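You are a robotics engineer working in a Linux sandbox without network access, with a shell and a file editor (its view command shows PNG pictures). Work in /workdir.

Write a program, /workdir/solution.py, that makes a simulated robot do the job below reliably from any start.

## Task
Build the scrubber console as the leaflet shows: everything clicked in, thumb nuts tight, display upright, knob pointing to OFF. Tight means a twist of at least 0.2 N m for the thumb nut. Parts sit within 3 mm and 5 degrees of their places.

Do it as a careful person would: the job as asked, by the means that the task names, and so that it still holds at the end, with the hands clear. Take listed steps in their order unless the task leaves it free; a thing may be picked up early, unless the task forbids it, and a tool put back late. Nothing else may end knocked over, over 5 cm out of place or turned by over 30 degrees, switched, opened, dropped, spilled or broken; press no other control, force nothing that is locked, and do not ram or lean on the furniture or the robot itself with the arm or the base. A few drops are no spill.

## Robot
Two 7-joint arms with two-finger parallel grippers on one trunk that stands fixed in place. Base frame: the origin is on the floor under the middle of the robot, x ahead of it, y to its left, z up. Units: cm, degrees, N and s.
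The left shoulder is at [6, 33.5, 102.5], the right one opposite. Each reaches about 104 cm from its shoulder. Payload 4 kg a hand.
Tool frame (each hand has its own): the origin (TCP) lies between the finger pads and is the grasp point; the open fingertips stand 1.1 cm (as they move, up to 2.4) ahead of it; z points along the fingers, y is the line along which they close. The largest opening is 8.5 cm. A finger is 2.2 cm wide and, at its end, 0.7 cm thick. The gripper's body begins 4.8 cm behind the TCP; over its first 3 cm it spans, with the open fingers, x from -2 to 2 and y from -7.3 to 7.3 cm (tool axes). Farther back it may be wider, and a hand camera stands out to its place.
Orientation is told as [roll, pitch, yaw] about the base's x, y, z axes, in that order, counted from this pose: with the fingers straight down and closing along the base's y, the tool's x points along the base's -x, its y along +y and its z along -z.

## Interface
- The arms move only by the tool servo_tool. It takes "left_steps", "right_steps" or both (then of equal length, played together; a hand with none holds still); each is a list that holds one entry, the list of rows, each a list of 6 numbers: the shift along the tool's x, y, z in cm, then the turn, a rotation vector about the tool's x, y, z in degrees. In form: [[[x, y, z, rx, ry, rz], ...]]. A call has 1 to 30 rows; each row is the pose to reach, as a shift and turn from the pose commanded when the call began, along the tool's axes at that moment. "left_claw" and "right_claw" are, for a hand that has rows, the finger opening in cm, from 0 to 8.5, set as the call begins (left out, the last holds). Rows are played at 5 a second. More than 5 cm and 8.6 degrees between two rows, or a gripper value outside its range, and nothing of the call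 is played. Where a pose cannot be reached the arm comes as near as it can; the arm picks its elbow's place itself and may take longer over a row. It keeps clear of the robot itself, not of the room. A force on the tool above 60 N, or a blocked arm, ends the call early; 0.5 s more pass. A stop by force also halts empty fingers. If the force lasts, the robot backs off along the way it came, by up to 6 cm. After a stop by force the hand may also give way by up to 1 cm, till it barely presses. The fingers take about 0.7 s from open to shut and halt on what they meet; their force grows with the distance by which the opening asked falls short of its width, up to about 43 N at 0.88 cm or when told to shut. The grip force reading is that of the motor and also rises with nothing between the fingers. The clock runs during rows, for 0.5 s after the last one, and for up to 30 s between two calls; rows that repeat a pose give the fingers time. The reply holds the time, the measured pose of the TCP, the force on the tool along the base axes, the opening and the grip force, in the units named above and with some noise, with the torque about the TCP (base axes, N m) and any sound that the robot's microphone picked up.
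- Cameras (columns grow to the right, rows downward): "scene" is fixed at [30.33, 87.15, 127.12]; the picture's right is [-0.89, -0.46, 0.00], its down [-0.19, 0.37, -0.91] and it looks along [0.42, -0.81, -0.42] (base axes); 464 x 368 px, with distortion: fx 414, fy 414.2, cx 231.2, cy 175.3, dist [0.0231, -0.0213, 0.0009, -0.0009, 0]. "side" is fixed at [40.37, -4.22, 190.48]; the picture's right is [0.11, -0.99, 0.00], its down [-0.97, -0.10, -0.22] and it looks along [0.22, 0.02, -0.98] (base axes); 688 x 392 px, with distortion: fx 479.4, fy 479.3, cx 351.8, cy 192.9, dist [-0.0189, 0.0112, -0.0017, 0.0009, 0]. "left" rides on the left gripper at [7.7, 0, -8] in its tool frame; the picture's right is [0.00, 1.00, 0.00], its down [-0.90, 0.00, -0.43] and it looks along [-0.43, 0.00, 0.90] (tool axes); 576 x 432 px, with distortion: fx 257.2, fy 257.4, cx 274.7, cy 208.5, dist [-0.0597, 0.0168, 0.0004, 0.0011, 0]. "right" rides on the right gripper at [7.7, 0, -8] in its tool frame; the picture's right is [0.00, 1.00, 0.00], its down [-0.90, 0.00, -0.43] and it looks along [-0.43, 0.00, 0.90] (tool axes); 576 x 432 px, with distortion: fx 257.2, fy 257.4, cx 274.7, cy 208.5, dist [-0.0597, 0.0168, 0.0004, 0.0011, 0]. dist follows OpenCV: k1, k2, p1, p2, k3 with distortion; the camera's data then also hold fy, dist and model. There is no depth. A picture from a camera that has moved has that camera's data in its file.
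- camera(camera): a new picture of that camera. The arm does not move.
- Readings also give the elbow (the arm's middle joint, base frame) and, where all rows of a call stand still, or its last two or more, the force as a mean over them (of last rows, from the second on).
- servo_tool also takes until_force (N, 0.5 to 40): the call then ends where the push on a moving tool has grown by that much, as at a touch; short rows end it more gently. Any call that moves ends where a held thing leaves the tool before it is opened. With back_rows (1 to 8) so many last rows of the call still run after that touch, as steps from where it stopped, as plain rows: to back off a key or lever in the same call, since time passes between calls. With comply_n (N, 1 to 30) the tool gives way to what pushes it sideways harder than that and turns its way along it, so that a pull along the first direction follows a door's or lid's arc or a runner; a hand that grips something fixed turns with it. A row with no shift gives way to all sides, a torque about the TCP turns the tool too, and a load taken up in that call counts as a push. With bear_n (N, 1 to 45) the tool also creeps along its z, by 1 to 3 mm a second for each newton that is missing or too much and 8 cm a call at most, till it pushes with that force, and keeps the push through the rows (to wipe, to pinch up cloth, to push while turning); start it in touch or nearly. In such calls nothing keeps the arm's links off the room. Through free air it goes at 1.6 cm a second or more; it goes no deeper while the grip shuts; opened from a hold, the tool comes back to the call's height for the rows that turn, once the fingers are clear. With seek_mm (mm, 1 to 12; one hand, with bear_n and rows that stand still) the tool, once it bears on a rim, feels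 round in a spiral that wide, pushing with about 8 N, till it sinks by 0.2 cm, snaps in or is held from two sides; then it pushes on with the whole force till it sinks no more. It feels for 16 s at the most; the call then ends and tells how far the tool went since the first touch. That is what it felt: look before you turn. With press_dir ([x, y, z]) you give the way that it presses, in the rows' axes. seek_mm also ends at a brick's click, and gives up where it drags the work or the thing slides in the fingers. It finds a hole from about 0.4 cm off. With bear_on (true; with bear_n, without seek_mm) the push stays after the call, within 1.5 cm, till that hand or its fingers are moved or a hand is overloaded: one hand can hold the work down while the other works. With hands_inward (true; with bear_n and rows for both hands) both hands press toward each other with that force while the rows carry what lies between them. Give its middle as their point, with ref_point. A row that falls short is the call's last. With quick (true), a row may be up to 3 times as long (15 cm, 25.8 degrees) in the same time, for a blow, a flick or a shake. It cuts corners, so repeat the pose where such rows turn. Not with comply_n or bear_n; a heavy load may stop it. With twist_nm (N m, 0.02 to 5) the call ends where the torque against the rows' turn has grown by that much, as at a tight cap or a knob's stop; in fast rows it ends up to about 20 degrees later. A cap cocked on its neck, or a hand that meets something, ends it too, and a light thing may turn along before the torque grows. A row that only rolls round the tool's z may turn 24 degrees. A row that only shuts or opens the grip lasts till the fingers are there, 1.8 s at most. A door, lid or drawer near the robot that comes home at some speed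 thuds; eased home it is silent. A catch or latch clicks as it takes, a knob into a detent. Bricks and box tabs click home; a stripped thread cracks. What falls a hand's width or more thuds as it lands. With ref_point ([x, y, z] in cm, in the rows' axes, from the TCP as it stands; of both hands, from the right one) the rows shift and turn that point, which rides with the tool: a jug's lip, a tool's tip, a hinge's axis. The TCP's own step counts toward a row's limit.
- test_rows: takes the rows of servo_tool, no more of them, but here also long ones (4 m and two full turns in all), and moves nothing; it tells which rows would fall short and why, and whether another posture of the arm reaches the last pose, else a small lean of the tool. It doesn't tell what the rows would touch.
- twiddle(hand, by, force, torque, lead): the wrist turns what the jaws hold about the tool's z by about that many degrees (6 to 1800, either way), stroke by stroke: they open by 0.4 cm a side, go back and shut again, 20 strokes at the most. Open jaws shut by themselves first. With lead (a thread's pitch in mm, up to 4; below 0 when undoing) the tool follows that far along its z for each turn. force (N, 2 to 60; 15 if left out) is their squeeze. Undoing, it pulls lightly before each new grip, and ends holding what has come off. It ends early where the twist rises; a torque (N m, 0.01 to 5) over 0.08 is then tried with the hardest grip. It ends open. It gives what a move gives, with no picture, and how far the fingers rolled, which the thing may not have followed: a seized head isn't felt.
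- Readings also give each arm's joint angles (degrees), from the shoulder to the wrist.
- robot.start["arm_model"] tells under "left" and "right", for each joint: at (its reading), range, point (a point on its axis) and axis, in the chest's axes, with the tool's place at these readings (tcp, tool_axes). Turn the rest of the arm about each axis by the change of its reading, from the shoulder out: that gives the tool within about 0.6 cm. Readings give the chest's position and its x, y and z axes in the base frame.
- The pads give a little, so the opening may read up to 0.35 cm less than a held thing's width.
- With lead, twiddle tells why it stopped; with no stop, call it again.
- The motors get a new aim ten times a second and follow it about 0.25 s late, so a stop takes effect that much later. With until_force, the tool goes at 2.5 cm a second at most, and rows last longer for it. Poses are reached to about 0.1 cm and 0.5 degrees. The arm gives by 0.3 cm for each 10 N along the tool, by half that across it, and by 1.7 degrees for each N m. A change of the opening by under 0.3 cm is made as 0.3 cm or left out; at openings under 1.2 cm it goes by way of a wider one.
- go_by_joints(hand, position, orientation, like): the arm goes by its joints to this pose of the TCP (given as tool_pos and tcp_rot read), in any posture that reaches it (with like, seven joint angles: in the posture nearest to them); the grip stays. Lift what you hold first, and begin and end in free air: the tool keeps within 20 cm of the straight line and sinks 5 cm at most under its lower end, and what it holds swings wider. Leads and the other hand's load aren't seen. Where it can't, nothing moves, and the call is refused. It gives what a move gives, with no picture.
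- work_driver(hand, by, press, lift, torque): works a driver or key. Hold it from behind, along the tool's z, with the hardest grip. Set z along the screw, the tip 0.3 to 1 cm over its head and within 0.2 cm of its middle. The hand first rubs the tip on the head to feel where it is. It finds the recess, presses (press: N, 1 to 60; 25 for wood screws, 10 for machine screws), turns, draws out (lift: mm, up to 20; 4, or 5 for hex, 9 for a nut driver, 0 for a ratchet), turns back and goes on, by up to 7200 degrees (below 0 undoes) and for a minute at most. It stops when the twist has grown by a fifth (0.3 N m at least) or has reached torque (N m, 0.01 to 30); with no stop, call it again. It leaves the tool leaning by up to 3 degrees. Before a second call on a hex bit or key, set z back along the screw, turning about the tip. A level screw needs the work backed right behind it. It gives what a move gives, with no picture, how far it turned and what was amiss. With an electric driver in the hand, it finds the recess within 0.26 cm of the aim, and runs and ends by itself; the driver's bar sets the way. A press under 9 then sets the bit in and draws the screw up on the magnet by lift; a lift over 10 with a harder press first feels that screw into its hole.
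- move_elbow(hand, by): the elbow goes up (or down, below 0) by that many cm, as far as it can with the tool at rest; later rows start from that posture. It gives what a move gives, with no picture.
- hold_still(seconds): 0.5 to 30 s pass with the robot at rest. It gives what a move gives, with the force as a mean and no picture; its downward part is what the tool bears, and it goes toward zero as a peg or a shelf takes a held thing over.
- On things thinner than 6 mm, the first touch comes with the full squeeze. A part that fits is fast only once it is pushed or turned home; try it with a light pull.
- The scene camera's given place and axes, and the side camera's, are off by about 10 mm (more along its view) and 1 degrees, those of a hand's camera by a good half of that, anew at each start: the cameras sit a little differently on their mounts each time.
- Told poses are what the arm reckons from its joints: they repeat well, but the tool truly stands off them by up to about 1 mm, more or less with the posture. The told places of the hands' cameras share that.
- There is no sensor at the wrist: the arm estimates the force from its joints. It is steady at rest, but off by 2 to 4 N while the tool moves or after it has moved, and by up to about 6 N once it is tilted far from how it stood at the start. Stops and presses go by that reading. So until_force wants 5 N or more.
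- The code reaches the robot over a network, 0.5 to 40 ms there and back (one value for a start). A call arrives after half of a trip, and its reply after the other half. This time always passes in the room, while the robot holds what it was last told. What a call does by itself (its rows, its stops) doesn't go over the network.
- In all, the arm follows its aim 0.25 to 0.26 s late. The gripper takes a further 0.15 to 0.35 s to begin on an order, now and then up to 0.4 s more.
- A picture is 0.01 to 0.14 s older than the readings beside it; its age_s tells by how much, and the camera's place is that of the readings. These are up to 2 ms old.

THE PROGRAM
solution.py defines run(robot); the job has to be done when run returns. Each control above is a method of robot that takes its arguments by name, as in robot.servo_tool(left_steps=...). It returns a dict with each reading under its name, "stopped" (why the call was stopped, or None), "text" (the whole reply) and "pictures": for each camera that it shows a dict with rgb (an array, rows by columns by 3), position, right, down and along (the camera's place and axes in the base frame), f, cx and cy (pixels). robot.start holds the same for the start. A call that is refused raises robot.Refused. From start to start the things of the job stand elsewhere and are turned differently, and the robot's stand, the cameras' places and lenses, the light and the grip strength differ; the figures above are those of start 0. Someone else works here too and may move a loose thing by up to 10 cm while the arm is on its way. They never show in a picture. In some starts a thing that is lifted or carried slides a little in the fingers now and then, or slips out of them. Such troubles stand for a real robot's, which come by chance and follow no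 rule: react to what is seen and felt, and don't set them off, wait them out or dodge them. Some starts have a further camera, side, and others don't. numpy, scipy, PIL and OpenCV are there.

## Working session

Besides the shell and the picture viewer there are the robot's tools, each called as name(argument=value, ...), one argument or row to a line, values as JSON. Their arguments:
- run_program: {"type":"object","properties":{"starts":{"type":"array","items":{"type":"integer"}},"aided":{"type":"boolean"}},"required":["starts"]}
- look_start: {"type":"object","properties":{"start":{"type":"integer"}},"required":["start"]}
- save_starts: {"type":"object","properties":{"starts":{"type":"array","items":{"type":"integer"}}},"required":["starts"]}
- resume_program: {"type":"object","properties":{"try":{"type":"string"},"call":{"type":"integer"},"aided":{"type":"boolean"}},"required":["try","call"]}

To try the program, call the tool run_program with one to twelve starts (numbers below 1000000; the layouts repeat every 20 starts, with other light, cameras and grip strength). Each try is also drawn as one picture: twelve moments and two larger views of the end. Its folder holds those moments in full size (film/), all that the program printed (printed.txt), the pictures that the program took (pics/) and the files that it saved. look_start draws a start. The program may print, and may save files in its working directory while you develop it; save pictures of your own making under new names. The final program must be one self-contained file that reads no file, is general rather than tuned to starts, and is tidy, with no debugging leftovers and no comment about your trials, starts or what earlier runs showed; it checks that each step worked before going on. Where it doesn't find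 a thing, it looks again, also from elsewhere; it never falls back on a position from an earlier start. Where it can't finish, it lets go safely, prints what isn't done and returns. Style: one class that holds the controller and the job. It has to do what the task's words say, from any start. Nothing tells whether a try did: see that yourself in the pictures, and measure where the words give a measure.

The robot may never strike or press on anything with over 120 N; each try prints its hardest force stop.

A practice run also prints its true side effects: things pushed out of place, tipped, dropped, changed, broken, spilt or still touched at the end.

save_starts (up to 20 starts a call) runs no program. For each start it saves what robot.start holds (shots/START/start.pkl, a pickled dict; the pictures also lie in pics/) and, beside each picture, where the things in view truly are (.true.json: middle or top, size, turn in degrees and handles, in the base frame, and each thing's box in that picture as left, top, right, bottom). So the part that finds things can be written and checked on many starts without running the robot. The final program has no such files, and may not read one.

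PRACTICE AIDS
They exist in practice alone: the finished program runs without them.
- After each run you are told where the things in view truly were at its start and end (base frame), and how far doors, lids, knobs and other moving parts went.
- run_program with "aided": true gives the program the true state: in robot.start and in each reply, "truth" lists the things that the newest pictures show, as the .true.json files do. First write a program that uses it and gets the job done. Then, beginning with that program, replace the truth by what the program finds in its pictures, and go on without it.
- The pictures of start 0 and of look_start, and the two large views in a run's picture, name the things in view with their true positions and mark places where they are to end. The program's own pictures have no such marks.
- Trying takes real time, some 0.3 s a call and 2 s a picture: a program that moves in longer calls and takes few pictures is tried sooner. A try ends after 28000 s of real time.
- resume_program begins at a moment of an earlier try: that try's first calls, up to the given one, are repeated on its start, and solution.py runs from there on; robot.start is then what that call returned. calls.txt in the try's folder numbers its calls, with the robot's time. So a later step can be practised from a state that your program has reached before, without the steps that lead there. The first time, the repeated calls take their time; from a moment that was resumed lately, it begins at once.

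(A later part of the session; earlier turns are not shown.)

```bash
cd /workdir && cat src/c_job.py | sed -n 1,520p
```

```text
# ---------------------------------------------------------------- the job

def grip(width, low, ahead=0.4, headings=range(-90, 91, 10)):
    """A part is gripped where it has this width, from one of the headings.

    The pads' lowest corner is then low over the part's foot and ahead behind its middle.
    """
    return Record(width=width, low=low, ahead=ahead, headings=headings)


def task(kind, carrier, at, z, entry, hold, rests=None):
    """One part to fit. Its seat is at (at, z) on the carrier, and its guide begins entry above that.

    It clicks into the seat, or else the hand leaves it when it rests no higher than this above the seat.
    """
    return Record(kind=kind, shape=SOLIDS[kind], carrier=carrier, seat=pose((*at, z)), entry=entry, grip=hold,
                  rests=rests, origin=None, frame=None, done=False)


def leaflet():
    tasks = [task('board', 'housing', (0, 0), BOSS_Z, 1.2, grip(3.42, 1.0, 0.7, [0]), rests=0.35)]
    tasks += [task('relay', 'board', at, 0.5, 0.8, grip(2.8, 1.05, 0.6, (-90, 0, 90))) for at in SOCKETS]
    tasks += [task(colour + ' fuse', 'board', at, 0.5, 0.8, grip(2.2, 1.05, 0.6, [0])) for colour, at in HOLDERS.items()]
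    tasks += [task('fascia', 'housing', (0, 0), RIM_Z, 1.6, grip(4.2, 0.72, 0.25), rests=0.4)]
    tasks += [task('nut', 'fascia', at, PLATE, 1.0, grip(2.7, 0.4), rests=0.78) for at in STUDS]
    tasks += [task(colour + ' lens', 'fascia', at, -0.6, 1.2, grip(2.1, 1.35)) for colour, at in LENS_HOLES.items()]
    tasks += [task('display', 'fascia', WINDOW, -0.4, 1.0, grip(3.4, 1.15, 0.0, (-90, 90)), rests=0.78)]
    tasks += [task(colour + ' button', 'fascia', at, -0.6, 1.2, grip(2.9, 1.35)) for colour, at in BUTTON_HOLES.items()]
    tasks += [task('knob', 'fascia', SHAFT, 0.78, 1.22, grip(3.0, 0.4))]
    tasks += [task('stop button', 'fascia', COLLAR, -0.2, 1.9, grip(3.8, 2.5))]
    return tasks


SIDES = {'left': 1, 'right': -1}
OPEN, SPARE = 8.5, 1.0
NUT_TURNS, NUT_PITCH, NUT_TWIST = 6, 0.1, 0.22
LOOK_TILT, TRAVEL_Z, CARRY_STEP = 25.5, 87.5, 2.2
TILTS = range(-30, 61, 10)
SURVEY = ((56, 12, 104), (56, 36, 104), (76, 38, 104))
REACH, OUT_OF_REACH = ARM_LENGTH - 1.0, 1000
UP = np.array([0, 0, 1.0])


class Setback(Exception):
    """A step that went wrong."""


class ConsoleBuilder:
    """The controller and the job.

    A loose part is 'standing' on the bench, 'unsure' once something may have upset it, and 'fallen'
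    when a close look has shown that it does not stand free.
    """

    def __init__(self, robot):
        self.robot, self.reading = robot, robot.start
        chest, axes = (np.array(robot.start[key]) for key in ('chest position', 'chest axes'))
        self.shoulder = {hand: chest + robot.start['arm_model'][hand]['point'][1] @ axes for hand in SIDES}
        self.mount = {hand: np.eye(4) for hand in SIDES}
        self.aim = {hand: self.tool(hand) for hand in SIDES}
        self.posture = {}
        self.housing = {}
        self.tasks = leaflet()
        self.loose = []
        self.busy = None
        self.held = None
        self.tried = []
        self.lost_at = None
        self.upset = False
        self.clicked = False

    # ------------------------------------------------------------ moving

    def tool(self, hand):
        frame = pose(self.reading[hand + '_tool_pos'])
        frame[:3, :3] = Rotation.from_euler('xyz', self.reading[hand + '_tcp_rot'], degrees=True).as_matrix()
        return frame @ np.diag([-1.0, 1, -1, 1])

    def width(self, hand):
        return self.reading[hand + '_width']

    def play(self, hand, path, opening=None, **options):
        """Takes the tool through the poses of a path; tells whether it got to the end without a stop."""
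        if opening is not None:
            options[hand + '_claw'] = float(opening)
        while path:
            steps = [inverse(self.aim[hand]) @ frame for frame in path[:30]]
            turns = [np.linalg.norm(turn_of(step)) for step in steps]
            count = next((i for i, turn in enumerate(turns) if turn > 160), len(steps))
            rows = [np.r_[step[:3, 3], turn_of(step)].tolist() for step in steps[:count]]
            self.reading = self.robot.servo_tool(**{hand + '_steps': [rows]}, **options)
            self.clicked |= any(word in self.reading['text'] for word in ('snap', 'click'))
            stopped = self.reading['stopped'] or ('out of reach' if 'out of reach' in self.reading['text'] else None)
            self.aim[hand] = self.tool(hand) if stopped else path[count - 1]
            if self.held and ('left the tool' in (stopped or '') or self.width(hand) < self.held.width - 0.7):
                self.lost_at = (self.tool(hand) @ self.held.hold)[:3, 3]
                self.release(hand)
                raise Setback('it has slipped out of the fingers')
            if stopped:
                return False
            path = path[count:]
        return True

    def move(self, hand, *goals, step=4.5, turn=7.5, rest=1, **options):
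        """Moves along straight lines through the goals, and then rests for some rows."""
        path = [self.aim[hand]]
        for goal in goals:
            path += between(path[-1], goal, step, turn)
        return self.play(hand, path[1:] + path[-1:] * rest, **options)

    def set_fingers(self, hand, opening):
        self.play(hand, [self.aim[hand]], opening)

    def slack(self, hand, tool):
        """How much further the arm could stretch than this pose asks."""
        reach = REACH - 0.05 * max(0, -tilt_of(tool))
        return reach - np.linalg.norm(carry(tool, (0, 0, -WRIST_BACK)) - self.shoulder[hand])

    def within_reach(self, hand, tool):
        """The pose, drawn back towards the shoulder if it is too far out."""
        back = (self.shoulder[hand] - tool[:3, 3]) * (1, 1, 0)
        return shifted(tool, back / np.linalg.norm(back) * max(0, -1.1 * self.slack(hand, tool)))

    def at_height(self, hand, tool, z):
        return self.within_reach(hand, shifted(tool, UP * (z - tool[2, 3])))

    def glide(self, hand, *goals, **options):
        """Moves through free air, and mends the reckoning of the commanded pose; friction hides small errors."""
        arrived = self.move(hand, *goals, rest=2, **options)
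        error = inverse(self.aim[hand]) @ self.tool(hand)
        share = 0.3 if np.linalg.norm(error[:3, 3]) < 0.15 else 1.0
        self.aim[hand] = self.aim[hand] @ pose(share * error[:3, 3], share * turn_of(error))
        if not arrived:
            raise Setback(f'the {hand} hand was stopped on its way: {self.reading["stopped"] or "out of reach"}')

    def travel(self, hand, goal, **options):
        """Takes an empty hand up, across and down to a pose, once the other is out of the way."""
        if self.busy not in (None, hand):
            self.park(self.busy)
        self.busy = hand
        if self.reading[hand + '_joint angles'][5] < -45 and tilt_of(self.aim[hand]) < 42:
            self.unwind(hand)
        ways = [self.at_height(hand, way, TRAVEL_Z) if way[2, 3] < TRAVEL_Z else way for way in route(self.aim[hand], goal)]
        self.glide(hand, *ways, goal, **options)

    def unwind(self, hand):
        """Brings an arm whose wrist has flipped over back to its usual posture."""
        for z in (90, 96, 102):
            self.move(hand, self.at_height(hand, self.aim[hand], z))
        self.reading = self.robot.go_by_joints(hand=hand, **self.posture[hand])
        self.aim[hand] = self.tool(hand)

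    def bring(self, hand, goal):
        """Carries the held part to a pose of the tool, a little above all that lies on the way."""
        here, things = self.aim[hand], self.obstacles(hand)
        points = np.r_[gripper_points(self.held.width), carry(self.held.hold, SOLIDS[self.held.part.kind].hull)]
        corners = route(here, goal)
        path = [here] + [tool for leg in zip(corners, corners[1:]) for tool in between(*leg, CARRY_STEP, 7.5)]
        heights = [tool[2, 3] + rise(carry(tool, points), things, 2.5, BENCH_Z + 2.0) + 1.2 for tool in path]
        heights[0], heights[-1] = max(heights[0], here[2, 3] + 1.5), max(heights[-1], goal[2, 3])
        heights = np.minimum(np.maximum.accumulate(heights), np.maximum.accumulate(heights[::-1])[::-1])
        lift_off = between(here, shifted(here, UP * 1.2), 0.5, 7.5)
        self.glide(hand, *lift_off, *[self.at_height(hand, *way) for way in zip(path, heights)], goal, step=CARRY_STEP)

    def park(self, hand):
        self.busy = None
        self.travel(hand, shifted(attitude(0, LOOK_TILT), (50, 45 * SIDES[hand], 100)))
        self.busy = None

    def turn_hands_out(self):
        """Turns both hands so that their cameras face away from the robot."""
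        for hand, side in SIDES.items():
            way = side * np.sign(self.reading[hand + '_joint angles'][6])
            self.move(hand, *[shifted(attitude(180 + turn * way, 0), (50, 40 * side, 102)) for turn in (60, 180)])
            self.posture[hand] = {name: self.reading[f'{hand}_{key}'] for name, key in
                                  (('position', 'tool_pos'), ('orientation', 'tcp_rot'), ('like', 'joint angles'))}

    # ------------------------------------------------------------ looking

    def look(self, hand):
        view = make_view(self.robot.camera(camera=hand)['pictures'][hand], self.mount[hand])
        view.hidden = gripper_mask(view, self.width(hand), 3 if hand in self.housing else 16)
        return view

    def look_from(self, hand, x, y, z, heading=0, tilt=LOOK_TILT):
        """A view with the camera at a place; y and the heading are mirrored for the right hand."""
        side = SIDES[hand]
        tool = shifted(attitude(heading * side, tilt) @ pose(-CAMERA_ON_TOOL[:3, 3]), (x, y * side, z))
        tool = self.within_reach(hand, tool)
        if hand in self.housing:
            tool = shifted(tool, UP * max(0, rise(carry(tool, gripper_points(OPEN)), self.obstacles(hand), 2) + 2))
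        self.travel(hand, tool, opening=OPEN)
        return self.look(hand)

    def look_at(self, hand, point, place):
        """A view of a point from a place."""
        tilt = LOOK_TILT + np.degrees(np.arctan2(point[0] - place[0], place[2] - point[2]))
        return self.look_from(hand, place[0], place[1] * SIDES[hand], place[2], 0, np.clip(tilt, 5, 32))

    def inspect(self, hand):
        """A view of the console from above."""
        return self.look_from(hand, 75, 0, 99, -15)

    def find_bearings(self, hand):
        """Finds the housing and, from it, how this hand's camera truly sits."""
        views, sightings = [], []
        for place in ((73, 0, 100, 10), (76, 3, 96, -70), (66, 3, 104, -20, 45), (78, 6, 99, -25, 12),
                      (72, 8, 108, 0), (74, -4, 104, -40, 35), (68, 0, 110, 20, 30)):
            view = self.look_from(hand, *place)
            sighting = find_housing(view)
            if sighting is not None:
                views.append(view)
                sightings.append(sighting)
            if len(views) >= 4:
                mount, housing, share = calibrate(views, sightings)
                if share > 0.8:
                    self.mount[hand], self.housing[hand] = mount, housing
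                    return
        raise Setback('the housing is not found')

    def follow_housing(self, hand):
        """Measures the housing anew, since it has a little play in its jig."""
        kind = 'fascia' if 'fascia' in [t.kind for t in self.tasks if t.done] else 'housing'
        before = self.carrier_frame(hand, kind)
        frame, share = refine(self.inspect(hand), SOLIDS[kind], before, (0.2, 0.2, 0.02, 0.02, 0.02, 0.5))
        if share > 0.6:
            self.housing = {side: frame @ inverse(before) @ self.housing[side] for side in SIDES}

    def carrier_frame(self, hand, kind):
        if kind == 'housing':
            return self.housing[hand]
        return self.housing[hand] @ next(t.frame for t in self.tasks if t.kind == kind)

    def console(self, hand):
        """The jig, the housing and what is fitted so far, as (solid, pose) pairs from the bottom up."""
        housing = self.housing[hand]
        fitted = [(t.shape, housing @ t.frame) for t in self.tasks if t.frame is not None]
        inside = [t.kind for t in self.tasks].index('fascia')
        return [(JIG, housing), *fitted[:inside], (WALLS, housing), *fitted[inside:]]

    def obstacles(self, hand, but=None):
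        return self.console(hand) + [(SOLIDS[part.kind], part.frame) for part in self.loose if part is not but]

    def off_console(self, point):
        """How far a point lies outside the housing; below 0 inside it."""
        return beside(carry(inverse(self.housing['left']), [point]), SOLIDS['housing'].blocks[0].outline)[0]

    # ------------------------------------------------------------ finding a part

    def notice(self, hand, view):
        """Notes the parts on the bench in a view in place of what was known of them, and returns them."""
        view = Record(**{**vars(view), 'hidden': view.hidden.copy()})
        for thing in self.console(hand):
            hide(view, *thing)
        known = [part for part in self.loose if not vacant(view, part)]
        found = spot(view, [t.kind for t in self.tasks if t.frame is None], known)
        for new in found:
            near = 0.8 + 0.15 * SOLIDS[new.kind].radius
            unmoved = any(apart(old.frame[:, 3], new.frame[:, 3]) < near for old in self.known(new.kind, 'standing'))
            new.state = 'standing' if unmoved or not self.upset else 'unsure'
        self.loose = found + [part for part in known if not any(overlap(part, new) for new in found)]
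        return found

    def known(self, kind, state):
        return [part for part in self.loose if part.kind == kind and part.state == state]

    def forget(self, part):
        self.loose = [other for other in self.loose if other is not part]

    def doubt(self, part):
        """Keeps no more of a part than its place, till it is looked at again."""
        shape = SOLIDS[part.kind]
        if lean_of(part.frame) > 30:
            part.frame = pose(middle_of(shape, part.frame) - UP * shape.size[2] / 2)
        part.state, self.upset = 'unsure', True

    def astray(self, kind):
        """Whether a part of this kind is neither fitted nor known to stand on the bench."""
        return len(self.known(kind, 'standing')) < sum(t.kind == kind and t.frame is None for t in self.tasks)

    def strangeness(self, hand, view, kind):
        """Each pixel's misfit to all that is accounted for while a part of this kind is sought."""
        parts = [part for part in self.loose if part.state == 'standing' or (part.kind != kind and self.astray(part.kind))]
        return unexplained(view, self.console(hand) + [(SOLIDS[part.kind], part.frame) for part in parts])

    def suspects(self, hand, view, kind):
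        """The points on the bench or the console where a view may show a part of this kind, however it lies."""
        shape, behind = SOLIDS[kind], self.strangeness(hand, view, kind)
        if kind in PLATES:
            return patches(view, shape, [shape.colour], behind, BENCH_Z + 3)[:2]
        deck = max(frame[2, 3] + PLATE for thing, frame in self.console(hand) if thing.radius > 9)
        colours = {b.colour for b in shape.blocks}
        points = [point for level in (BENCH_Z, deck) for point in patches(view, shape, colours, behind, level + 1.2)[:8]
                  if (self.off_console(point) < 0) == (level == deck) and point[0] < FAR_X]
        return strays(view, shape, behind, points)[:2]

    def study(self, kind, point):
        """Takes a close look at what lies at a point, as a part of this kind; its score tells how well that fits."""
        hand, shape = 'left' if point[1] > 0 else 'right', SOLIDS[kind]
        if kind in PLATES:
            view = self.look_at(hand, point, (point[0] - 4, point[1], 104))
            frame, share = find_plate(view, shape, self.strangeness(hand, view, kind))
            return Record(kind=kind, frame=frame, state='fallen', score=share - 0.1)
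        away = (point - self.housing[hand][:3, 3]) * (1, 1, 0)
        distance = self.off_console(point)
        middle = point + away * (-0.5 if distance < 0 else max(0, 6 - distance) / np.linalg.norm(away))
        views = [self.look_at(hand, point, middle + offset) for offset in ((6, 0, 17), (-4, 7, 17), (-4, -7, 17))]
        frame, fit = examine(views, [self.strangeness(hand, view, kind) for view in views], shape, point)
        things = self.console(hand) + [(SOLIDS[p.kind], p.frame) for p in self.loose if p.kind in PLATES]
        sunk = rise(carry(frame, shape.hull), things, -0.25)
        frame = shifted(frame, UP * np.clip(sunk, -0.6, 0.6))
        free = gaps(carry(frame, shape.corners), things, 2).min() > 1.5 and frame[2, 3] < BENCH_Z + 0.3
        standing = free and lean_of(frame) < 10 and abs(self.askew(shape, frame)) < 65
        return Record(kind=kind, frame=frame, state='standing' if standing else 'fallen', score=fit - 0.3 * max(0, sunk - 0.7))

    def accept(self, part):
        """Notes a part that was studied, in place of what was unsure there."""
        middle, near = middle_of(SOLIDS[part.kind], part.frame), SOLIDS[part.kind].radius + 1
        self.loose = [part] + [other for other in self.loose
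                               if other.state == 'standing' or apart(other.frame[:, 3], middle) > near]

    def lookouts(self):
        """Ever more views, first of the place where a part was lost."""
        if self.lost_at is not None:
            x, y, _ = self.lost_at
            hand = 'left' if y > 0 else 'right'
            yield hand, self.look_from(hand, x - 5, abs(y), 100)
            yield hand, self.inspect(hand)
        for places in (SURVEY, ((66, 0, 108), (54, 54, 104), (74, 54, 104), (82, 20, 102))):
            for hand, place in product(sorted(SIDES, key=lambda side: side != self.busy), places):
                yield hand, self.look_from(hand, *place)

    def locate(self, kind):
        """A loose part of this kind; if one has gone astray, then that one. A poor likeness is the last resort."""
        lookouts, studied, likenesses = self.lookouts(), [], []
        points = [self.lost_at] if kind in PLATES and self.lost_at is not None else []
        while self.astray(kind) and not self.known(kind, 'fallen'):
            points += [middle_of(SOLIDS[kind], part.frame) for part in self.known(kind, 'unsure')]
            point = next((p for p in points if all(apart(p, other) > 2.5 for other in studied)), None)
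            if point is not None:
                studied.append(point)
                likenesses.append(self.study(kind, point))
                if likenesses[-1].score > 0.55:
                    self.accept(likenesses.pop())
                continue
            hand, view = next(lookouts, (None, None))
            if view is None:
                for part in sorted(likenesses, key=lambda part: part.score)[-1:]:
                    if part.score > 0.35:
                        self.accept(part)
                break
            self.notice(hand, view)
            points = self.suspects(hand, view, kind)
        parts = self.known(kind, 'fallen') or self.known(kind, 'standing')
        if not parts:
            raise Setback('it is not found')
        return max(parts, key=lambda part: part.score)

    # ------------------------------------------------------------ planning

    def askew(self, shape, frame):
        """How far an upright part is turned from the way it will sit, as far as that shows."""
        return wrap(yaw_of(frame) - yaw_of(self.housing['left']), shape.symmetry) if shape.symmetry else 0

    def square_up(self, part):
        """Turns a standing part's frame, as far as the part looks the same, towards the way it will sit."""
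        yaw = yaw_of(self.housing['left']) + self.askew(SOLIDS[part.kind], part.frame)
        part.frame = pose(part.frame[:3, 3], (0, 0, yaw))

    def cost(self, hand, tool, points, things):
        """How poor a pose of the tool is to work in. What was tried before is poorer."""
        slack = min(self.slack(hand, shifted(tool, UP * z)) for z in (0, 4))
        if not 0 < slack < 43:
            return OUT_OF_REACH + abs(slack)
        outward = tool[:2, 3] - self.shoulder[hand][:2]
        aside = wrap(yaw_of(tool) - np.degrees(np.arctan2(outward[1], outward[0])))
        across = max(0, -SIDES[hand] * tool[1, 3] - 20)
        room = gaps(carry(tool, points), things)
        crowding = np.sum(20 * np.maximum(0.15 - room, 0) + 3 * np.maximum(0.9 - room, 0))
        repeats = sum(apart(tool[:, 3], old[:, 3]) < 1.5 and np.trace(tool[:3, :3].T @ old[:3, :3]) > 2.9 for old in self.tried)
        return crowding + 0.5 * max(0, 1.5 - slack) + (aside / 80) ** 2 + (across / 6) ** 2 + 2 * repeats

    def plan_fitting(self, hand, task, hold):
        """The best way for a part that is held like this to come to its seat: its cost and its pose on the seat."""
        seat = self.carrier_frame(hand, task.carrier) @ task.seat
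        if task.kind == 'display':
            ways = [(0.1 * lean, pose((0, 0, 0.7), (lean, 0, 0)) @ pose((0, 0, -0.5))) for lean in range(11)]
        elif task.shape.symmetry:
            ways = [(0, np.eye(4))]
        else:
            ways = [(0, pose(turn=(0, 0, heading - yaw_of(seat @ inverse(hold))))) for heading in range(-80, 81, 10)]
        points, things = gripper_points(task.grip.width + SPARE), self.console(hand)
        return min(((extra + self.cost(hand, seat @ way @ inverse(hold), points, things), way) for extra, way in ways),
                   key=lambda option: option[0])

    def cheapest(self, options):
        cost, *choice = min(options, key=lambda option: option[0], default=[OUT_OF_REACH])
        if cost >= OUT_OF_REACH:
            raise Setback('it is out of reach')
        return choice

    def plan_grasp(self, task, part):
        """The hand for a part, and its pose in the part's frame."""
        points, options = gripper_points(task.grip.width + SPARE), []
        for hand, tilt in product(SIDES, range(12, 41, 4)):
            things, fitting = self.obstacles(hand, but=part), None
            for heading in task.grip.headings:
                grasp = grip_pose(task.grip, heading, tilt)
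                if fitting is None or task.shape.symmetry:
                    fitting = self.plan_fitting(hand, task, inverse(grasp))[0]
                if fitting < OUT_OF_REACH:
                    cost = fitting + self.cost(hand, part.frame @ grasp, points, things)
                    options.append((cost + ((tilt - 18) / 16) ** 2 + 0.2 * (hand != self.busy), hand, grasp))
        return self.cheapest(options)

    def pinches(self, part):
        """The ways to pinch a small part however it lies: by its faces, or askew to them so that it will swing round."""
        shape, turned = SOLIDS[part.kind], part.frame[:3, :3]
        sides = [pose(turn=(0, 0, spin))[:3, 0] for spin in range(0, 360, 15 if shape.blocks[0].outline.r else 90)]
        axes, found = sorted(sides + [UP, -UP], key=lambda axis: abs(turned[2] @ axis)), []
        for spare, skew, axis in product((1.4, 0.7), (0, -20, 20, -40, 40), axes):
            x, y, z = turned @ axis
            heading = wrap(np.degrees(np.arctan2(x, -y)) + skew)
            opening = np.ptp(shape.corners @ turned.T @ attitude(heading, 0)[:3, 1]) + spare
            if (abs(z) < 0.35 and abs(heading) < 110 and opening < OPEN
                    and all(abs(heading - p.heading) > 10 for p in found if p.spare == spare)):
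                found.append(Record(heading=heading, width=np.ptp(shape.corners @ axis), opening=opening, spare=spare,
                                    middle=carry(part.frame, (0, 0, shape.size[2] / 2 if axis[2] else shape.waist)),
                                    square=not skew and not axis[2], cost=10 * abs(z) + abs(skew) / 15 + 3 * (1.4 - spare)))
        return found

    def plan_rescue(self, part):
        """The hand for a small fallen part, its pose, the pinch, and the tilt at which to set the part down.

        Where there is room, that tilt turns the part by up to a quarter towards upright.
        """
        depth, options = np.ptp(carry(part.frame, SOLIDS[part.kind].corners)[:, 2]), []
        for hand, pinch in product(SIDES, self.pinches(part)):
            forward, _, down = part.frame[:3, 2] @ attitude(pinch.heading, 0)[:3, :3]
            lean, tip = np.degrees(np.arctan2(forward, -down)), fingertip(pinch.width)
            points, things = gripper_points(pinch.opening), self.obstacles(hand, but=part)
            for tilt, offset in product(TILTS, (-0.7, 0, 0.7)):
                tool = shifted(attitude(pinch.heading, tilt), pinch.middle) @ pose((offset, 0, 0.7 - tip))
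                if self.slack(hand, tool) < 0:
                    continue
                tool = shifted(tool, UP * max(0, rise(carry(tool, points), things, 0.15) + 0.3))
                x, _, z = carry(inverse(tool), pinch.middle)
                bite = min(tip - z, 1.1 - abs(x))
                if bite > -0.25 * depth:
                    turn = np.clip(lean, -90, 90) if abs(lean) < 170 else 90 * np.sign(15 - tilt)
                    rights = pinch.square and TILTS[0] - 5 <= tilt + turn <= TILTS[-1] + 5
                    cost = self.cost(hand, tool, points, things) + pinch.cost + 10 * max(0, 0.4 - bite) ** 2
                    cost += 5 * (not rights) + abs(offset) + ((tilt - 15) / 45) ** 2 + 0.5 * (hand != self.busy)
                    options.append((cost, hand, tool, pinch, tilt + turn * rights))
        return self.cheapest(options)

    def plan_set_down(self, hand, tilt):
        """A pose on another, free piece of the bench for the held part, with the tool at this tilt.

        A part that still lies on its side is laid across the arm, the way it is best picked up to be righted.
        """
        shape, things, here = SOLIDS[self.held.part.kind], self.obstacles(hand), self.aim[hand][:3, 3]
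        places = [np.array([x, y * SIDES[hand], BENCH_Z]) for x, y in product(range(56, 69, 3), range(0, 58, 3))]
        places = [(0.04 * apart(place, here) - gaps(place[None], things, 9).min(), place) for place in places
                  if apart(place, self.shoulder[hand]) < 61 and apart(place, here) > 5]
        points, options = gripper_points(self.held.opening), []
        for (crowding, place), heading in product(sorted(places, key=lambda option: option[0])[:8], range(-90, 91, 10)):
            tool = attitude(heading, tilt)
            tool = shifted(tool, place - middle_of(shape, tool @ self.held.hold))
            tool = shifted(tool, UP * rise(carry(tool, np.r_[points, carry(self.held.hold, shape.hull)]), [], 0))
            frame, outward = tool @ self.held.hold, (place - self.shoulder[hand])[:2]
            askew = self.askew(shape, frame) if lean_of(frame) < 30 else 1.5 * frame[:2, 2] @ outward
            options.append((crowding + self.cost(hand, tool, points, things) + (askew / 40) ** 2, frame))
        return self.cheapest(options)[0]

    # ------------------------------------------------------------ taking a part

    def seize(self, hand, part, goal, width, opening):
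        """Lowers the fingers round a part of this width, grips it and notes how it sits in them."""
        shape = SOLIDS[part.kind]
        top = carry(part.frame, shape.corners[np.linalg.norm(shape.corners[:, :2], axis=1) < 6])[:, 2].max()
        up = part.frame[:3, 2] if lean_of(part.frame) < 30 else UP
        above = shifted(goal, up * (rise(carry(goal, gripper_points(width)), [], 0, top) + 1.0))
        self.move(hand, above, opening=opening, rest=3)
        if not self.move(hand, goal, step=0.4, until_force=8):
            if self.tool(hand)[2, 3] > goal[2, 3] + 0.4:
                raise Setback('the fingers met something')
            self.move(hand, shifted(goal, UP * (self.tool(hand)[2, 3] - goal[2, 3] + 0.2)))
        self.set_fingers(hand, 0)
        if not width - 0.35 < self.width(hand) < opening - 0.45:
            self.set_fingers(hand, opening)
            raise Setback('the fingers did not get hold of it')
        self.forget(part)
        self.lost_at = None
        self.held = Record(part=part, width=width, opening=opening, hold=inverse(self.tool(hand)) @ part.frame, origin=part.frame)

    def release(self, hand):
        opening, self.held = self.held.opening, None
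        self.set_fingers(hand, opening)
        self.move(hand, shifted(self.aim[hand], UP * 4), step=1)

    def put_down(self, hand, frame):
        """Sets the held part down on the bench in this pose."""
        part, goal = self.held.part, frame @ inverse(self.held.hold)
        self.bring(hand, shifted(goal, UP * 1.0))
        self.move(hand, shifted(goal, -UP), step=0.2, until_force=7, rest=0)
        self.ease_off(hand, goal)
        self.release(hand)
        part.frame = frame
        self.doubt(part)
        self.loose.append(part)

    def rescue(self, part):
        """Moves a small fallen part to a free piece of the bench, and turns it towards upright if it can."""
        hand, goal, pinch, tilt = self.plan_rescue(part)
        self.tried.append(goal)
        self.travel(hand, self.within_reach(hand, shifted(goal, UP * 5.5)), opening=pinch.opening)
        self.seize(hand, part, goal, pinch.width, pinch.opening)
```

```bash
cd /workdir && cat src/c_job.py | sed -n 520,800p; cat src/z_dev.py
```

```text
        self.seize(hand, part, goal, pinch.width, pinch.opening)
        self.put_down(hand, self.plan_set_down(hand, tilt))

    def measure_part(self, hand, task, before):
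        """A standing part as the hand sees it from close by, or None if it is not there."""
        view = self.look(hand)
        seen = [part for part in self.notice(hand, view) if part.kind == task.kind and part.state == 'standing']
        self.forget(before)
        part = next((part for part in seen if apart(part.frame[:, 3], before.frame[:, 3]) < 1.0), None)
        if part:
            self.square_up(part)
            spread = (0.3, 0.3, 0.01, 0.01, 0.01, 8 if task.shape.symmetry else 0.01)
            part.frame = refine(view, task.shape, part.frame, spread, edge_reaches(task.shape))[0]
        return part

    def take(self, task):
        """Finds a part of the task's kind, sets it on its foot if it has fallen, and grips it."""
        missed = []
        for _ in range(10):
            part = self.locate(task.kind)
            elusive = any(apart(place, part.frame[:, 3]) < 0.8 for place in missed)
            if (part.state == 'fallen' or elusive) and task.kind not in PLATES:
                self.rescue(part)
                continue
            if part.state == 'standing':
                self.square_up(part)
            hand, grasp = self.plan_grasp(task, part)
            expected = part.frame
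            self.travel(hand, self.within_reach(hand, shifted(expected @ grasp, UP * 5.5)), opening=OPEN)
            if part.state == 'standing':
                part = self.measure_part(hand, task, part)
            if part is None:
                missed.append(expected[:, 3])
            elif abs(yaw_of(inverse(expected) @ part.frame)) < 15 and self.slack(hand, part.frame @ grasp) > -0.5:
                if part.state == 'standing' or task.origin is None:
                    task.origin = part.frame
                self.tried.append(part.frame @ grasp)
                self.seize(hand, part, part.frame @ grasp, task.grip.width, task.grip.width + SPARE)
                self.held.origin = task.origin
                self.sight_part(hand, task, self.look(hand), False)
                return hand
        raise Setback('it is not where it was seen')

    def let_go(self):
        """After a setback, frees the hand: what it still holds goes back to where it was taken from."""
        hand, self.upset = self.busy, True
        for part in self.loose:
            if part.state == 'fallen' or apart(part.frame[:, 3], self.aim[hand][:, 3]) < 3:
                self.doubt(part)
        if self.held:
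            try:
                self.put_down(hand, self.held.origin)
            except Setback as trouble:
                print(f'Not put back: {trouble}.')
        if self.held:
            self.release(hand)
        elif self.aim[hand][2, 3] < TRAVEL_Z:
            self.move(hand, self.at_height(hand, self.aim[hand], TRAVEL_Z), step=1.5)

    # ------------------------------------------------------------ fitting a part

    def sight_part(self, hand, task, view, carried):
        """Mends the held part's pose in the fingers from a view; a part that was carried may have slid down."""
        tool, turn = self.tool(hand), 1 if task.shape.symmetry else 0.01
        before = tool @ self.held.hold
        reaches = edge_reaches(task.shape)
        frame, share = refine(view, task.shape, before, (0.2, 0.2, 0.03, 0.5, 0.5, turn), reaches)
        if carried:
            slid, better = refine(view, task.shape, shifted(before, -0.3 * UP), (0.02, 0.02, 0.3, 0.3, 0.3, turn), reaches)
            if 0.2 < (before - slid)[2, 3] < 0.55 and better >= share - 0.02:
                frame = slid
        self.held.hold = inverse(tool) @ frame
        hide(view, task.shape, frame)

    def sight_seat(self, hand, task, view):
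        """The pose of a task's seat as a view shows it."""
        for t in self.tasks:
            if t.frame is not None and t.carrier == task.carrier:
                hide(view, t.shape, self.housing[hand] @ t.frame)
        expected = self.carrier_frame(hand, task.carrier)
        frame, share = refine(view, SOLIDS[task.carrier], expected, (0.1, 0.1, 0.03, 0.03, 0.03, 0.3))
        return (frame if share > 0.4 else expected) @ task.seat

    def line_up(self, hand, task):
        """Brings the held part just over its seat. Returns the seat and the tool's pose for it."""
        way = self.plan_fitting(hand, task, self.held.hold)[1]
        goal = self.carrier_frame(hand, task.carrier) @ task.seat @ way @ inverse(self.held.hold)
        self.bring(hand, shifted(goal, UP * (task.entry + 1.5)))
        for carried in (True, False):
            view = self.look(hand)
            self.sight_part(hand, task, view, carried)
            seat = self.sight_seat(hand, task, view)
            goal = seat @ way @ inverse(self.held.hold)
            self.move(hand, shifted(goal, UP * (task.entry + 0.4)), step=0.5, rest=2)
        return seat, goal

    def press(self, hand, goal, most):
        """Lowers the tool to the goal and presses on, step by step, till a click is heard; tells whether it was.

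        The stretched arm bends under the load, so it is driven a little inwards and turned against that.
        Well short of the goal it presses only lightly.
        """
        back = (self.shoulder[hand] - goal[:3, 3]) * (1, 1, 0)
        back /= np.linalg.norm(back)
        self.clicked = False
        self.move(hand, shifted(goal, -0.4 * UP), step=0.15, until_force=6, rest=0)
        for _ in range(12):
            limit = most if self.tool(hand)[2, 3] - goal[2, 3] < 0.8 else min(most, 12)
            more = min(7, limit + 1 - self.reading[hand + '_ft_force'][2])
            if self.clicked or more < 2:
                break
            turn = turn_of(goal @ inverse(self.tool(hand))) + 0.09 * more * np.cross(back, UP)
            aim = pose(turn=turn) @ self.aim[hand]
            aim[:3, 3] = self.aim[hand][:3, 3] + 0.08 * more * (0.24 * back - UP)
            if not self.move(hand, aim, step=0.2):
                break
        self.ease_off(hand, goal)
        return self.clicked

    def ease_off(self, hand, goal):
        """Takes the load off without moving the tool."""
        self.move(hand, shifted(goal, UP * (self.tool(hand)[2, 3] - goal[2, 3])), step=0.6)

    def place(self, task):
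        """Takes a part, puts it into its seat and lets go of it."""
        hand = self.take(task)
        for _ in range(2):
            seat, goal = self.line_up(hand, task)
            clicked = self.press(hand, goal, 8 if task.rests else 32)
            height = (self.tool(hand) @ self.held.hold - seat)[2, 3]
            if task.kind == 'nut' and height < 0.2:
                part = self.held.part
                self.put_down(hand, self.held.origin)
                part.frame = part.frame @ pose(UP * task.shape.size[2], (180, 0, 0))
                self.rescue(part)
                raise Setback('it is upside down')
            if clicked or (task.rests and height < task.rests):
                task.frame = inverse(self.housing[hand]) @ self.carrier_frame(hand, task.carrier) @ task.seat
                return self.release(hand)
        raise Setback('it does not go into its seat')

    def unseat(self, task, trouble):
        """Gives up the belief that a part is in its seat."""
        self.lost_at, task.frame = (self.housing[self.busy] @ task.frame)[:3, 3], None
        raise Setback(trouble)

    def check_seat(self, hand, task):
        """Makes sure that a part which only lies in its place does lie there."""
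        seat = self.housing[hand] @ task.frame
        frame, share = refine(self.inspect(hand), task.shape, seat, (0.3, 0.3, 0.15, 2, 2, 2), (5, 3, 2, 1.5))
        error = inverse(seat) @ frame
        if share < 0.5 or np.linalg.norm(error[:3, 3]) > 0.5 or np.linalg.norm(turn_of(error)) > 2.5:
            self.unseat(task, 'it does not lie in its place')

    def press_home(self, hand, task):
        """Presses on the middle of a part with the shut fingertips."""
        goal = self.housing[hand] @ task.frame @ grip_pose(grip(0, task.shape.size[2], 0), -20 * SIDES[hand], 24)
        self.travel(hand, shifted(goal, UP * 1.5), opening=0)
        clicked = self.press(hand, goal, 32)
        self.move(hand, shifted(goal, UP * 3), step=0.6)
        if not clicked:
            self.unseat(task, 'it does not click in')

    def tighten(self, task):
        """Screws a nut down its stud stroke by stroke, till the fingers slip on it and it resists a new twist at once."""
        hand = max(SIDES, key=lambda side: SIDES[side] * (self.housing[side] @ task.frame)[1, 3])
        seat, wide = self.housing[hand] @ task.frame, task.grip.width + SPARE
        turned = firm = 0

        def grasp(heading):
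            return shifted(seat @ grip_pose(task.grip, heading, 20), UP * NUT_PITCH * max(0, NUT_TURNS - turned / 360))

        def heading():
            return yaw_of(inverse(seat) @ self.aim[hand]) - 90

        def sweep(end):
            return [grasp(h) for h in np.linspace(heading(), end, int(abs(end - heading()) / 8) + 2)]

        def stroke(**options):
            self.play(hand, [self.aim[hand]] * 2 + sweep(first), wide)
            self.set_fingers(hand, 0)
            if abs(self.width(hand) - task.grip.width) > 0.4:
                self.set_fingers(hand, wide)
                self.unseat(task, 'it is not on its stud')
            self.play(hand, sweep(last), **options)
            return first - heading()
        headings = [h for h in range(-90, 91, 5) if self.slack(hand, grasp(h)) > 0.3]
        first, last, middle = max(headings), min(headings), np.mean(headings)
        self.travel(hand, self.within_reach(hand, shifted(grasp(middle), UP * 3)), opening=wide)
        seat = self.sight_seat(hand, task, self.look(hand))
        self.move(hand, grasp(middle), step=0.4)
        while turned < (NUT_TURNS + 0.7) * 360:
            turned += stroke()
        for _ in range(8):
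            firm = firm + 1 if stroke(twist_nm=NUT_TWIST) < 40 else 0
            if firm == 2:
                break
        self.set_fingers(hand, wide)
        self.move(hand, shifted(grasp(heading()), UP * 3), step=1)
        if firm < 2:
            raise Setback('it does not come tight')

    def set_pointer(self, hand, task):
        """Looks where the knob points and, if need be, turns it to OFF."""
        seat = self.housing[hand] @ task.frame
        for _ in range(4):
            view = self.look_at(hand, seat[:3, 3], seat[:3, 3] + (-2, 0, 15))
            frame = follow_pointer(view, seat)
            if frame is None:
                self.unseat(task, 'it is not on its shaft')
            if abs(yaw_of(inverse(seat) @ frame)) < 3:
                return
            grasp = grip_pose(task.grip, -20 * SIDES[hand], 24)
            self.travel(hand, shifted(frame @ grasp, UP * 3), opening=task.grip.width + SPARE)
            self.move(hand, frame @ grasp, step=0.4, until_force=8)
            self.set_fingers(hand, 0)
            self.move(hand, seat @ grasp, turn=2, rest=2)
            self.set_fingers(hand, task.grip.width + SPARE)
        raise Setback('it does not point to OFF')

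    def secure(self, task):
        """Does what is left to do for a part once it is in its place."""
        if task.kind in PLATES:
            self.check_seat(self.busy, task)
        elif task.kind == 'nut':
            self.tighten(task)
        elif task.kind == 'knob':
            self.set_pointer(self.busy, task)
        elif task.kind == 'display' and not self.clicked:
            self.press_home(self.busy, task)

    def fit(self, task):
        """Fits one part, with fresh tries after a setback."""
        self.tried = []
        for attempt in range(6):
            try:
                if (task.kind == 'fascia' or attempt) and (self.lost_at is None or task.kind not in PLATES):
                    self.follow_housing(self.busy)
                if task.frame is None:
                    self.place(task)
                self.secure(task)
                task.done = True
                return
            except (Setback, self.robot.Refused) as trouble:
                print(f'The {task.kind}: {trouble}.')
                self.let_go()

    def prepare(self):
        self.turn_hands_out()
        for hand in SIDES:
            self.find_bearings(hand)
            for place in SURVEY:
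                self.notice(hand, self.look_from(hand, *place))

    def build(self):
        """Does the job, in the leaflet's order and as far as it can, and takes the hands clear."""
        try:
            self.prepare()
            for task in self.tasks:
                self.fit(task)
                if not task.done:
                    break
        except (Setback, self.robot.Refused) as trouble:
            print(f'Stopped: {trouble}.')
        finally:
            if self.held:
                self.release(self.busy)
            self.park(self.busy)
        missing = [task.kind for task in self.tasks if not task.done]
        print(f'Not done: {", ".join(missing)}.' if missing else 'The console is built.')

import pickle, os, time, json, re
np.set_printoptions(suppress=True, precision=2, linewidth=200)
import builtins
_log = None
def print(*a):
    global _log
    _log = _log or open('log.txt', 'w'); builtins.print(*a, file=_log, flush=True)
def _f(T): return f'{T[:3,3].round(2)} yaw {yaw_of(T):.1f} lean {lean_of(T):.1f}'
NAMES = {'board': 'relay board', 'fascia': 'console fascia', 'relay': 'plug-in relay', 'fuse': 'cartridge fuse', 'nut': 'thumb nut', 'lens': 'signal lens', 'display': 'hour display', 'button': 'push button', 'knob': 'water knob', 'stop button': 'stop button'}
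class Spy:
    def __init__(self, robot, n=0): self.r, self.n, self.start, self.Refused, self.truth, self.last = robot, n, robot.start, robot.Refused, None, None
    def __getattr__(self, name):
        def call(**kw):
            out = getattr(self.r, name)(**kw); self.n += 1; self.last = name
            if name == 'camera':
                tr = out.get('truth'); self.truth = tr.get('things', tr) if isinstance(tr, dict) else tr
            h = next((h for h in SIDES if h + '_steps' in kw), kw.get('hand'))
            if h and name != 'test_rows':
                extra = [l for l in out['text'].split('\n') if l and not re.match(r'(clock|left_|right_|chest|(left|right) joints allow)', l)]
                extra = [re.sub(r'; the commanded pose.*|\((left|right) hand\)', '', l).replace('the force on the tool changed by as much as was asked', 'force') for l in extra if not l.startswith('stops so far')]
                rows = kw.get(h + '_steps', [[[]]])[0]
                o = {k.replace(h + '_', ''): (np.round(v, 2).tolist()) for k, v in kw.items() if not k.endswith('steps') and k not in ('hand', 'press_dir')}
                print(f" #{self.n} {out['clock']} {h[0]} {len(rows)}r {o} -> {out[h+'_tool_pos']} F{out[h+'_ft_force']} M{out[h+'_moment']} w{out[h+'_width']} {extra or ''}")
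            return out
        return call
STATE = ('aim', 'posture', 'mount', 'housing', 'loose', 'busy', 'upset', 'lost_at')
class Dev(ConsoleBuilder):
    watch = None; drop = None; task = None
    def save(self, **more):
        if self.robot.last == 'camera': self.set_fingers(self.busy, 8.5)
        pickle.dump(dict({k: getattr(self, k) for k in STATE}, tasks=[(t.done, t.frame) for t in self.tasks], shoulder=self.shoulder, **more), open(f'state_{self.robot.n}.pkl', 'wb'))
        print('STATE', self.robot.n)
    def load(self, f):
        d = pickle.load(open(f, 'rb'))
        for k in STATE + ('shoulder',):
            if k in d: setattr(self, k, d[k])
        for t, (a, b) in zip(self.tasks, d['tasks']): t.done, t.frame = a, b
        for p in self.loose: vars(p).setdefault('state', 'standing'); vars(p).setdefault('score', 1)
        return d
    def true(self, kind, near=None):
        name = NAMES.get(kind) or NAMES[kind.split()[-1]]
        l = [x for x in self.robot.truth or [] if x['name'] == name]
        if near is not None: l = sorted(l, key=lambda x: np.linalg.norm(np.array(x['centre']) - near))[:1]
        return [(x['centre'], x['yaw'], x['tilt']) for x in l]
    def plan_grasp(self, task, part):
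        t0 = time.time(); hand, g = super().plan_grasp(task, part)
        print('plan', task.kind, part.state, _f(part.frame), hand, f'head {yaw_of(part.frame @ g):.0f} tilt {180 - lean_of(g):.0f} room {gaps(carry(part.frame @ g, gripper_points(task.grip.width + SPARE)), self.obstacles(hand, part)).min():.2f} {time.time() - t0:.1f}s')
        return hand, g
    def plan_rescue(self, part):
        t0 = time.time(); hand, tool, pinch, tilt = super().plan_rescue(part)
        print('rescue', part.kind, hand, tool[:3, 3], f'head {yaw_of(tool):.0f} tilt {np.degrees(np.arcsin(tool[2, 0])):.0f}->{tilt:.0f} w {pinch.width:.2f}/{pinch.opening:.2f} pc {pinch.cost:.1f} {time.time() - t0:.1f}s')
        return hand, tool, pinch, tilt
    def plan_set_down(self, hand, tilt):
        f = super().plan_set_down(hand, tilt); print('setdown', _f(f), f'head {yaw_of(f @ inverse(self.held.hold)):.0f}'); return f
    def measure_part(self, hand, task, before):
        part = super().measure_part(hand, task, before)
        print('close', task.kind, part and _f(part.frame), 'true', self.true(task.kind, before.frame[:3, 3]))
        return part
    def suspects(self, hand, view, kind):
        t0 = time.time(); r = super().suspects(hand, view, kind)
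        print('suspects', kind, r, 'true', self.true(kind), f'{time.time() - t0:.1f}s'); self.snap(hand, what='search', kind=kind); return r
    def study(self, kind, point):
        self.studying = (kind, point); part = super().study(kind, point); self.studying = None
        print('study', kind, point, '->', part.frame is not None and (part.state, middle_of(SOLIDS[kind], part.frame), f'yaw {yaw_of(part.frame):.0f} lean {lean_of(part.frame):.0f}'), 'fit', [round(float(part.score), 2)], 'true', self.true(kind, point)); return part
    studying = None
    def look_at(self, hand, point, place):
        v = super().look_at(hand, point, place)
        if self.studying: self.snap(hand, what='study', kind=self.studying[0], point=point)
        else:
            seat = self.housing[hand] @ self.tasks[15].frame; f = follow_pointer(v, seat); self.snap(hand, what='pointer', kind='knob')
            print('POINTER', f is not None and round(yaw_of(inverse(seat) @ f), 1), self.true('knob'))
        return v
    def plan_fitting(self, hand, task, hold):
        c, way = super().plan_fitting(hand, task, hold)
        return c, way @ pose(turn=(0, 0, CFG.get('knob', 0) * (task.kind == 'knob' and self.held is not None)))
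    def unwind(self, hand):
        print('UNWIND', hand, self.reading[hand + '_joint angles']); super().unwind(hand)
    def look(self, hand):
        if self.reading['clock'] > CFG.get('cap', 2400): raise Timeout()
        self.view = super().look(hand); return self.view
    def snap(self, hand, **more):
        v = self.view
        pickle.dump(dict(hand=hand, told=v.told, frame=v.frame, lens=v.lens, dist=v.dist, rgb=np.clip(v.rgb, 0, 255).round().astype(np.uint8), width=self.width(hand), truth=self.robot.truth,
                         housing=self.housing[hand], frames=[t.frame for t in self.tasks], loose=self.loose, **more), open(f'snap_{self.robot.n:03d}.pkl', 'wb'))
    def sight_part(self, hand, task, view, carried):
        hold = self.held.hold; self.snap(hand, what='sight', kind=task.kind, tool=self.tool(hand), hold=hold, carried=carried)
        v = Record(**{**vars(view), 'hidden': view.hidden.copy()})
        super().sight_part(hand, task, view, carried); T = self.tool(hand); P = T @ self.held.hold
        share = refine(v, task.shape, P, [0.001] * 6, (1.5,))[1]
        mid = carry(P, (0, 0, task.shape.size[2] / 2)); moved = (P - T @ hold)[:3, 3]
        print('sight', task.kind, 'mid', mid, f'yaw {yaw_of(P):.1f} lean {lean_of(P):.1f}', 'moved', moved, f'share {share:.2f}', 'true', self.true(task.kind, mid), 'SLID' if moved[2] < -0.15 else '')
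    def sight_seat(self, hand, task, view):
        self.watch = seat = super().sight_seat(hand, task, view)
        print('   seat off', (seat - self.carrier_frame(hand, task.carrier) @ task.seat)[:3, 3])
        return seat
    def play(self, hand, path, *a, **k):
        r = super().play(hand, path, *a, **k)
        if self.watch is not None and self.held:
            rel = inverse(self.watch) @ self.tool(hand) @ self.held.hold
            if rel[2, 3] < 2.5 and np.linalg.norm(rel[:2, 3]) < 2: print('      rel', rel[:3, 3], turn_of(rel))
        return r
    def glide(self, hand, *goals, **options):
        if self.held and self.drop is not None and len(goals) > 6:
            share, self.drop = self.drop, None
            path = [self.aim[hand]]
            for g in goals: path += between(path[-1], g, CARRY_STEP, 7.5)
            n = 5 + int(share * (len(path) - 8))
            self.play(hand, path[1:n]); held, self.held = self.held, None
            self.play(hand, path[n:n + 3], held.width + 1.0)
            self.lost_at = (self.tool(hand) @ held.hold)[:3, 3]
            print('DROPPED', held.part.kind, 'from', held.part.frame[:3, 3], 'at', (path[n] @ held.hold)[:3, 3])
            self.held = held; self.release(hand)
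            raise Setback('dropped on purpose')
        super().glide(hand, *goals, **options)
        error = inverse(goals[-1]) @ self.tool(hand)
        if np.linalg.norm(error[:3, 3]) > 0.4 or np.linalg.norm(turn_of(error)) > 2: print('SHORT', error[:3, 3], turn_of(error))
    def cheapest(self, options):
        try: return super().cheapest(options)
        except Setback as e: raise Abort(e)
    def locate(self, kind):
        try: return super().locate(kind)
        except Setback as e:
            if 'not found' in str(e): raise Abort(e)
            raise
    def tighten(self, task):
        if CFG.get('tighten', 1): super().tighten(task)
    def fit(self, task):
        print('=====', task.kind); self.watch = None; i = next(i for i, t in enumerate(self.tasks) if t is task)
        self.drop = RNG.uniform(*CFG.get('where', (0, 1))) if i in CFG.get('drops', []) else None
        try: super().fit(task)
        except Abort as e:
            print('ABORT', e); self.let_go(); task.frame = task.frame if task.frame is not None else pose((30, 0, -30))
        self.save()
        if not task.done: print('FAILED', task.kind)
class Abort(Exception): pass
class Timeout(Exception): pass
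CFG = json.load(open('/workdir/cfg.json'))
CFG.update(CFG.get('per', {}).get((re.findall(r'start(\d+)', os.getcwd()) + [''])[0], {}))
RNG = np.random.default_rng([CFG.get('seed', 0)] + [int(x) for x in re.findall(r'start(\d+)', os.getcwd())])
def run(robot):
    cfg = CFG
    if 'arm_model' not in robot.start: robot.start['arm_model'] = pickle.load(open('/workdir/shots/0/start.pkl', 'rb'))['arm_model']
    b = Dev(Spy(robot))
    if robot.start['clock'] > 0:
        b.robot.n = int(re.search(r'state_(\d+)', cfg['state']).group(1)); b.load('/workdir/runs/' + cfg['state'])
    else:
        b.prepare(); b.save()
        for p in b.loose: print(p.kind, _f(p.frame))
    if cfg['upto'] < 0: return exec(open('/workdir/exp.py').read(), dict(globals(), b=b, robot=b.robot))
    for i, t in enumerate(b.tasks[:cfg['upto']]):
        if not t.done and i not in cfg.get('skip', []):
            try: b.fit(t)
            except Timeout: print('TIMEOUT'); break
            if not t.done and t.carrier == 'housing': break
    if b.held: b.release(b.busy)
    b.park(b.busy)
```

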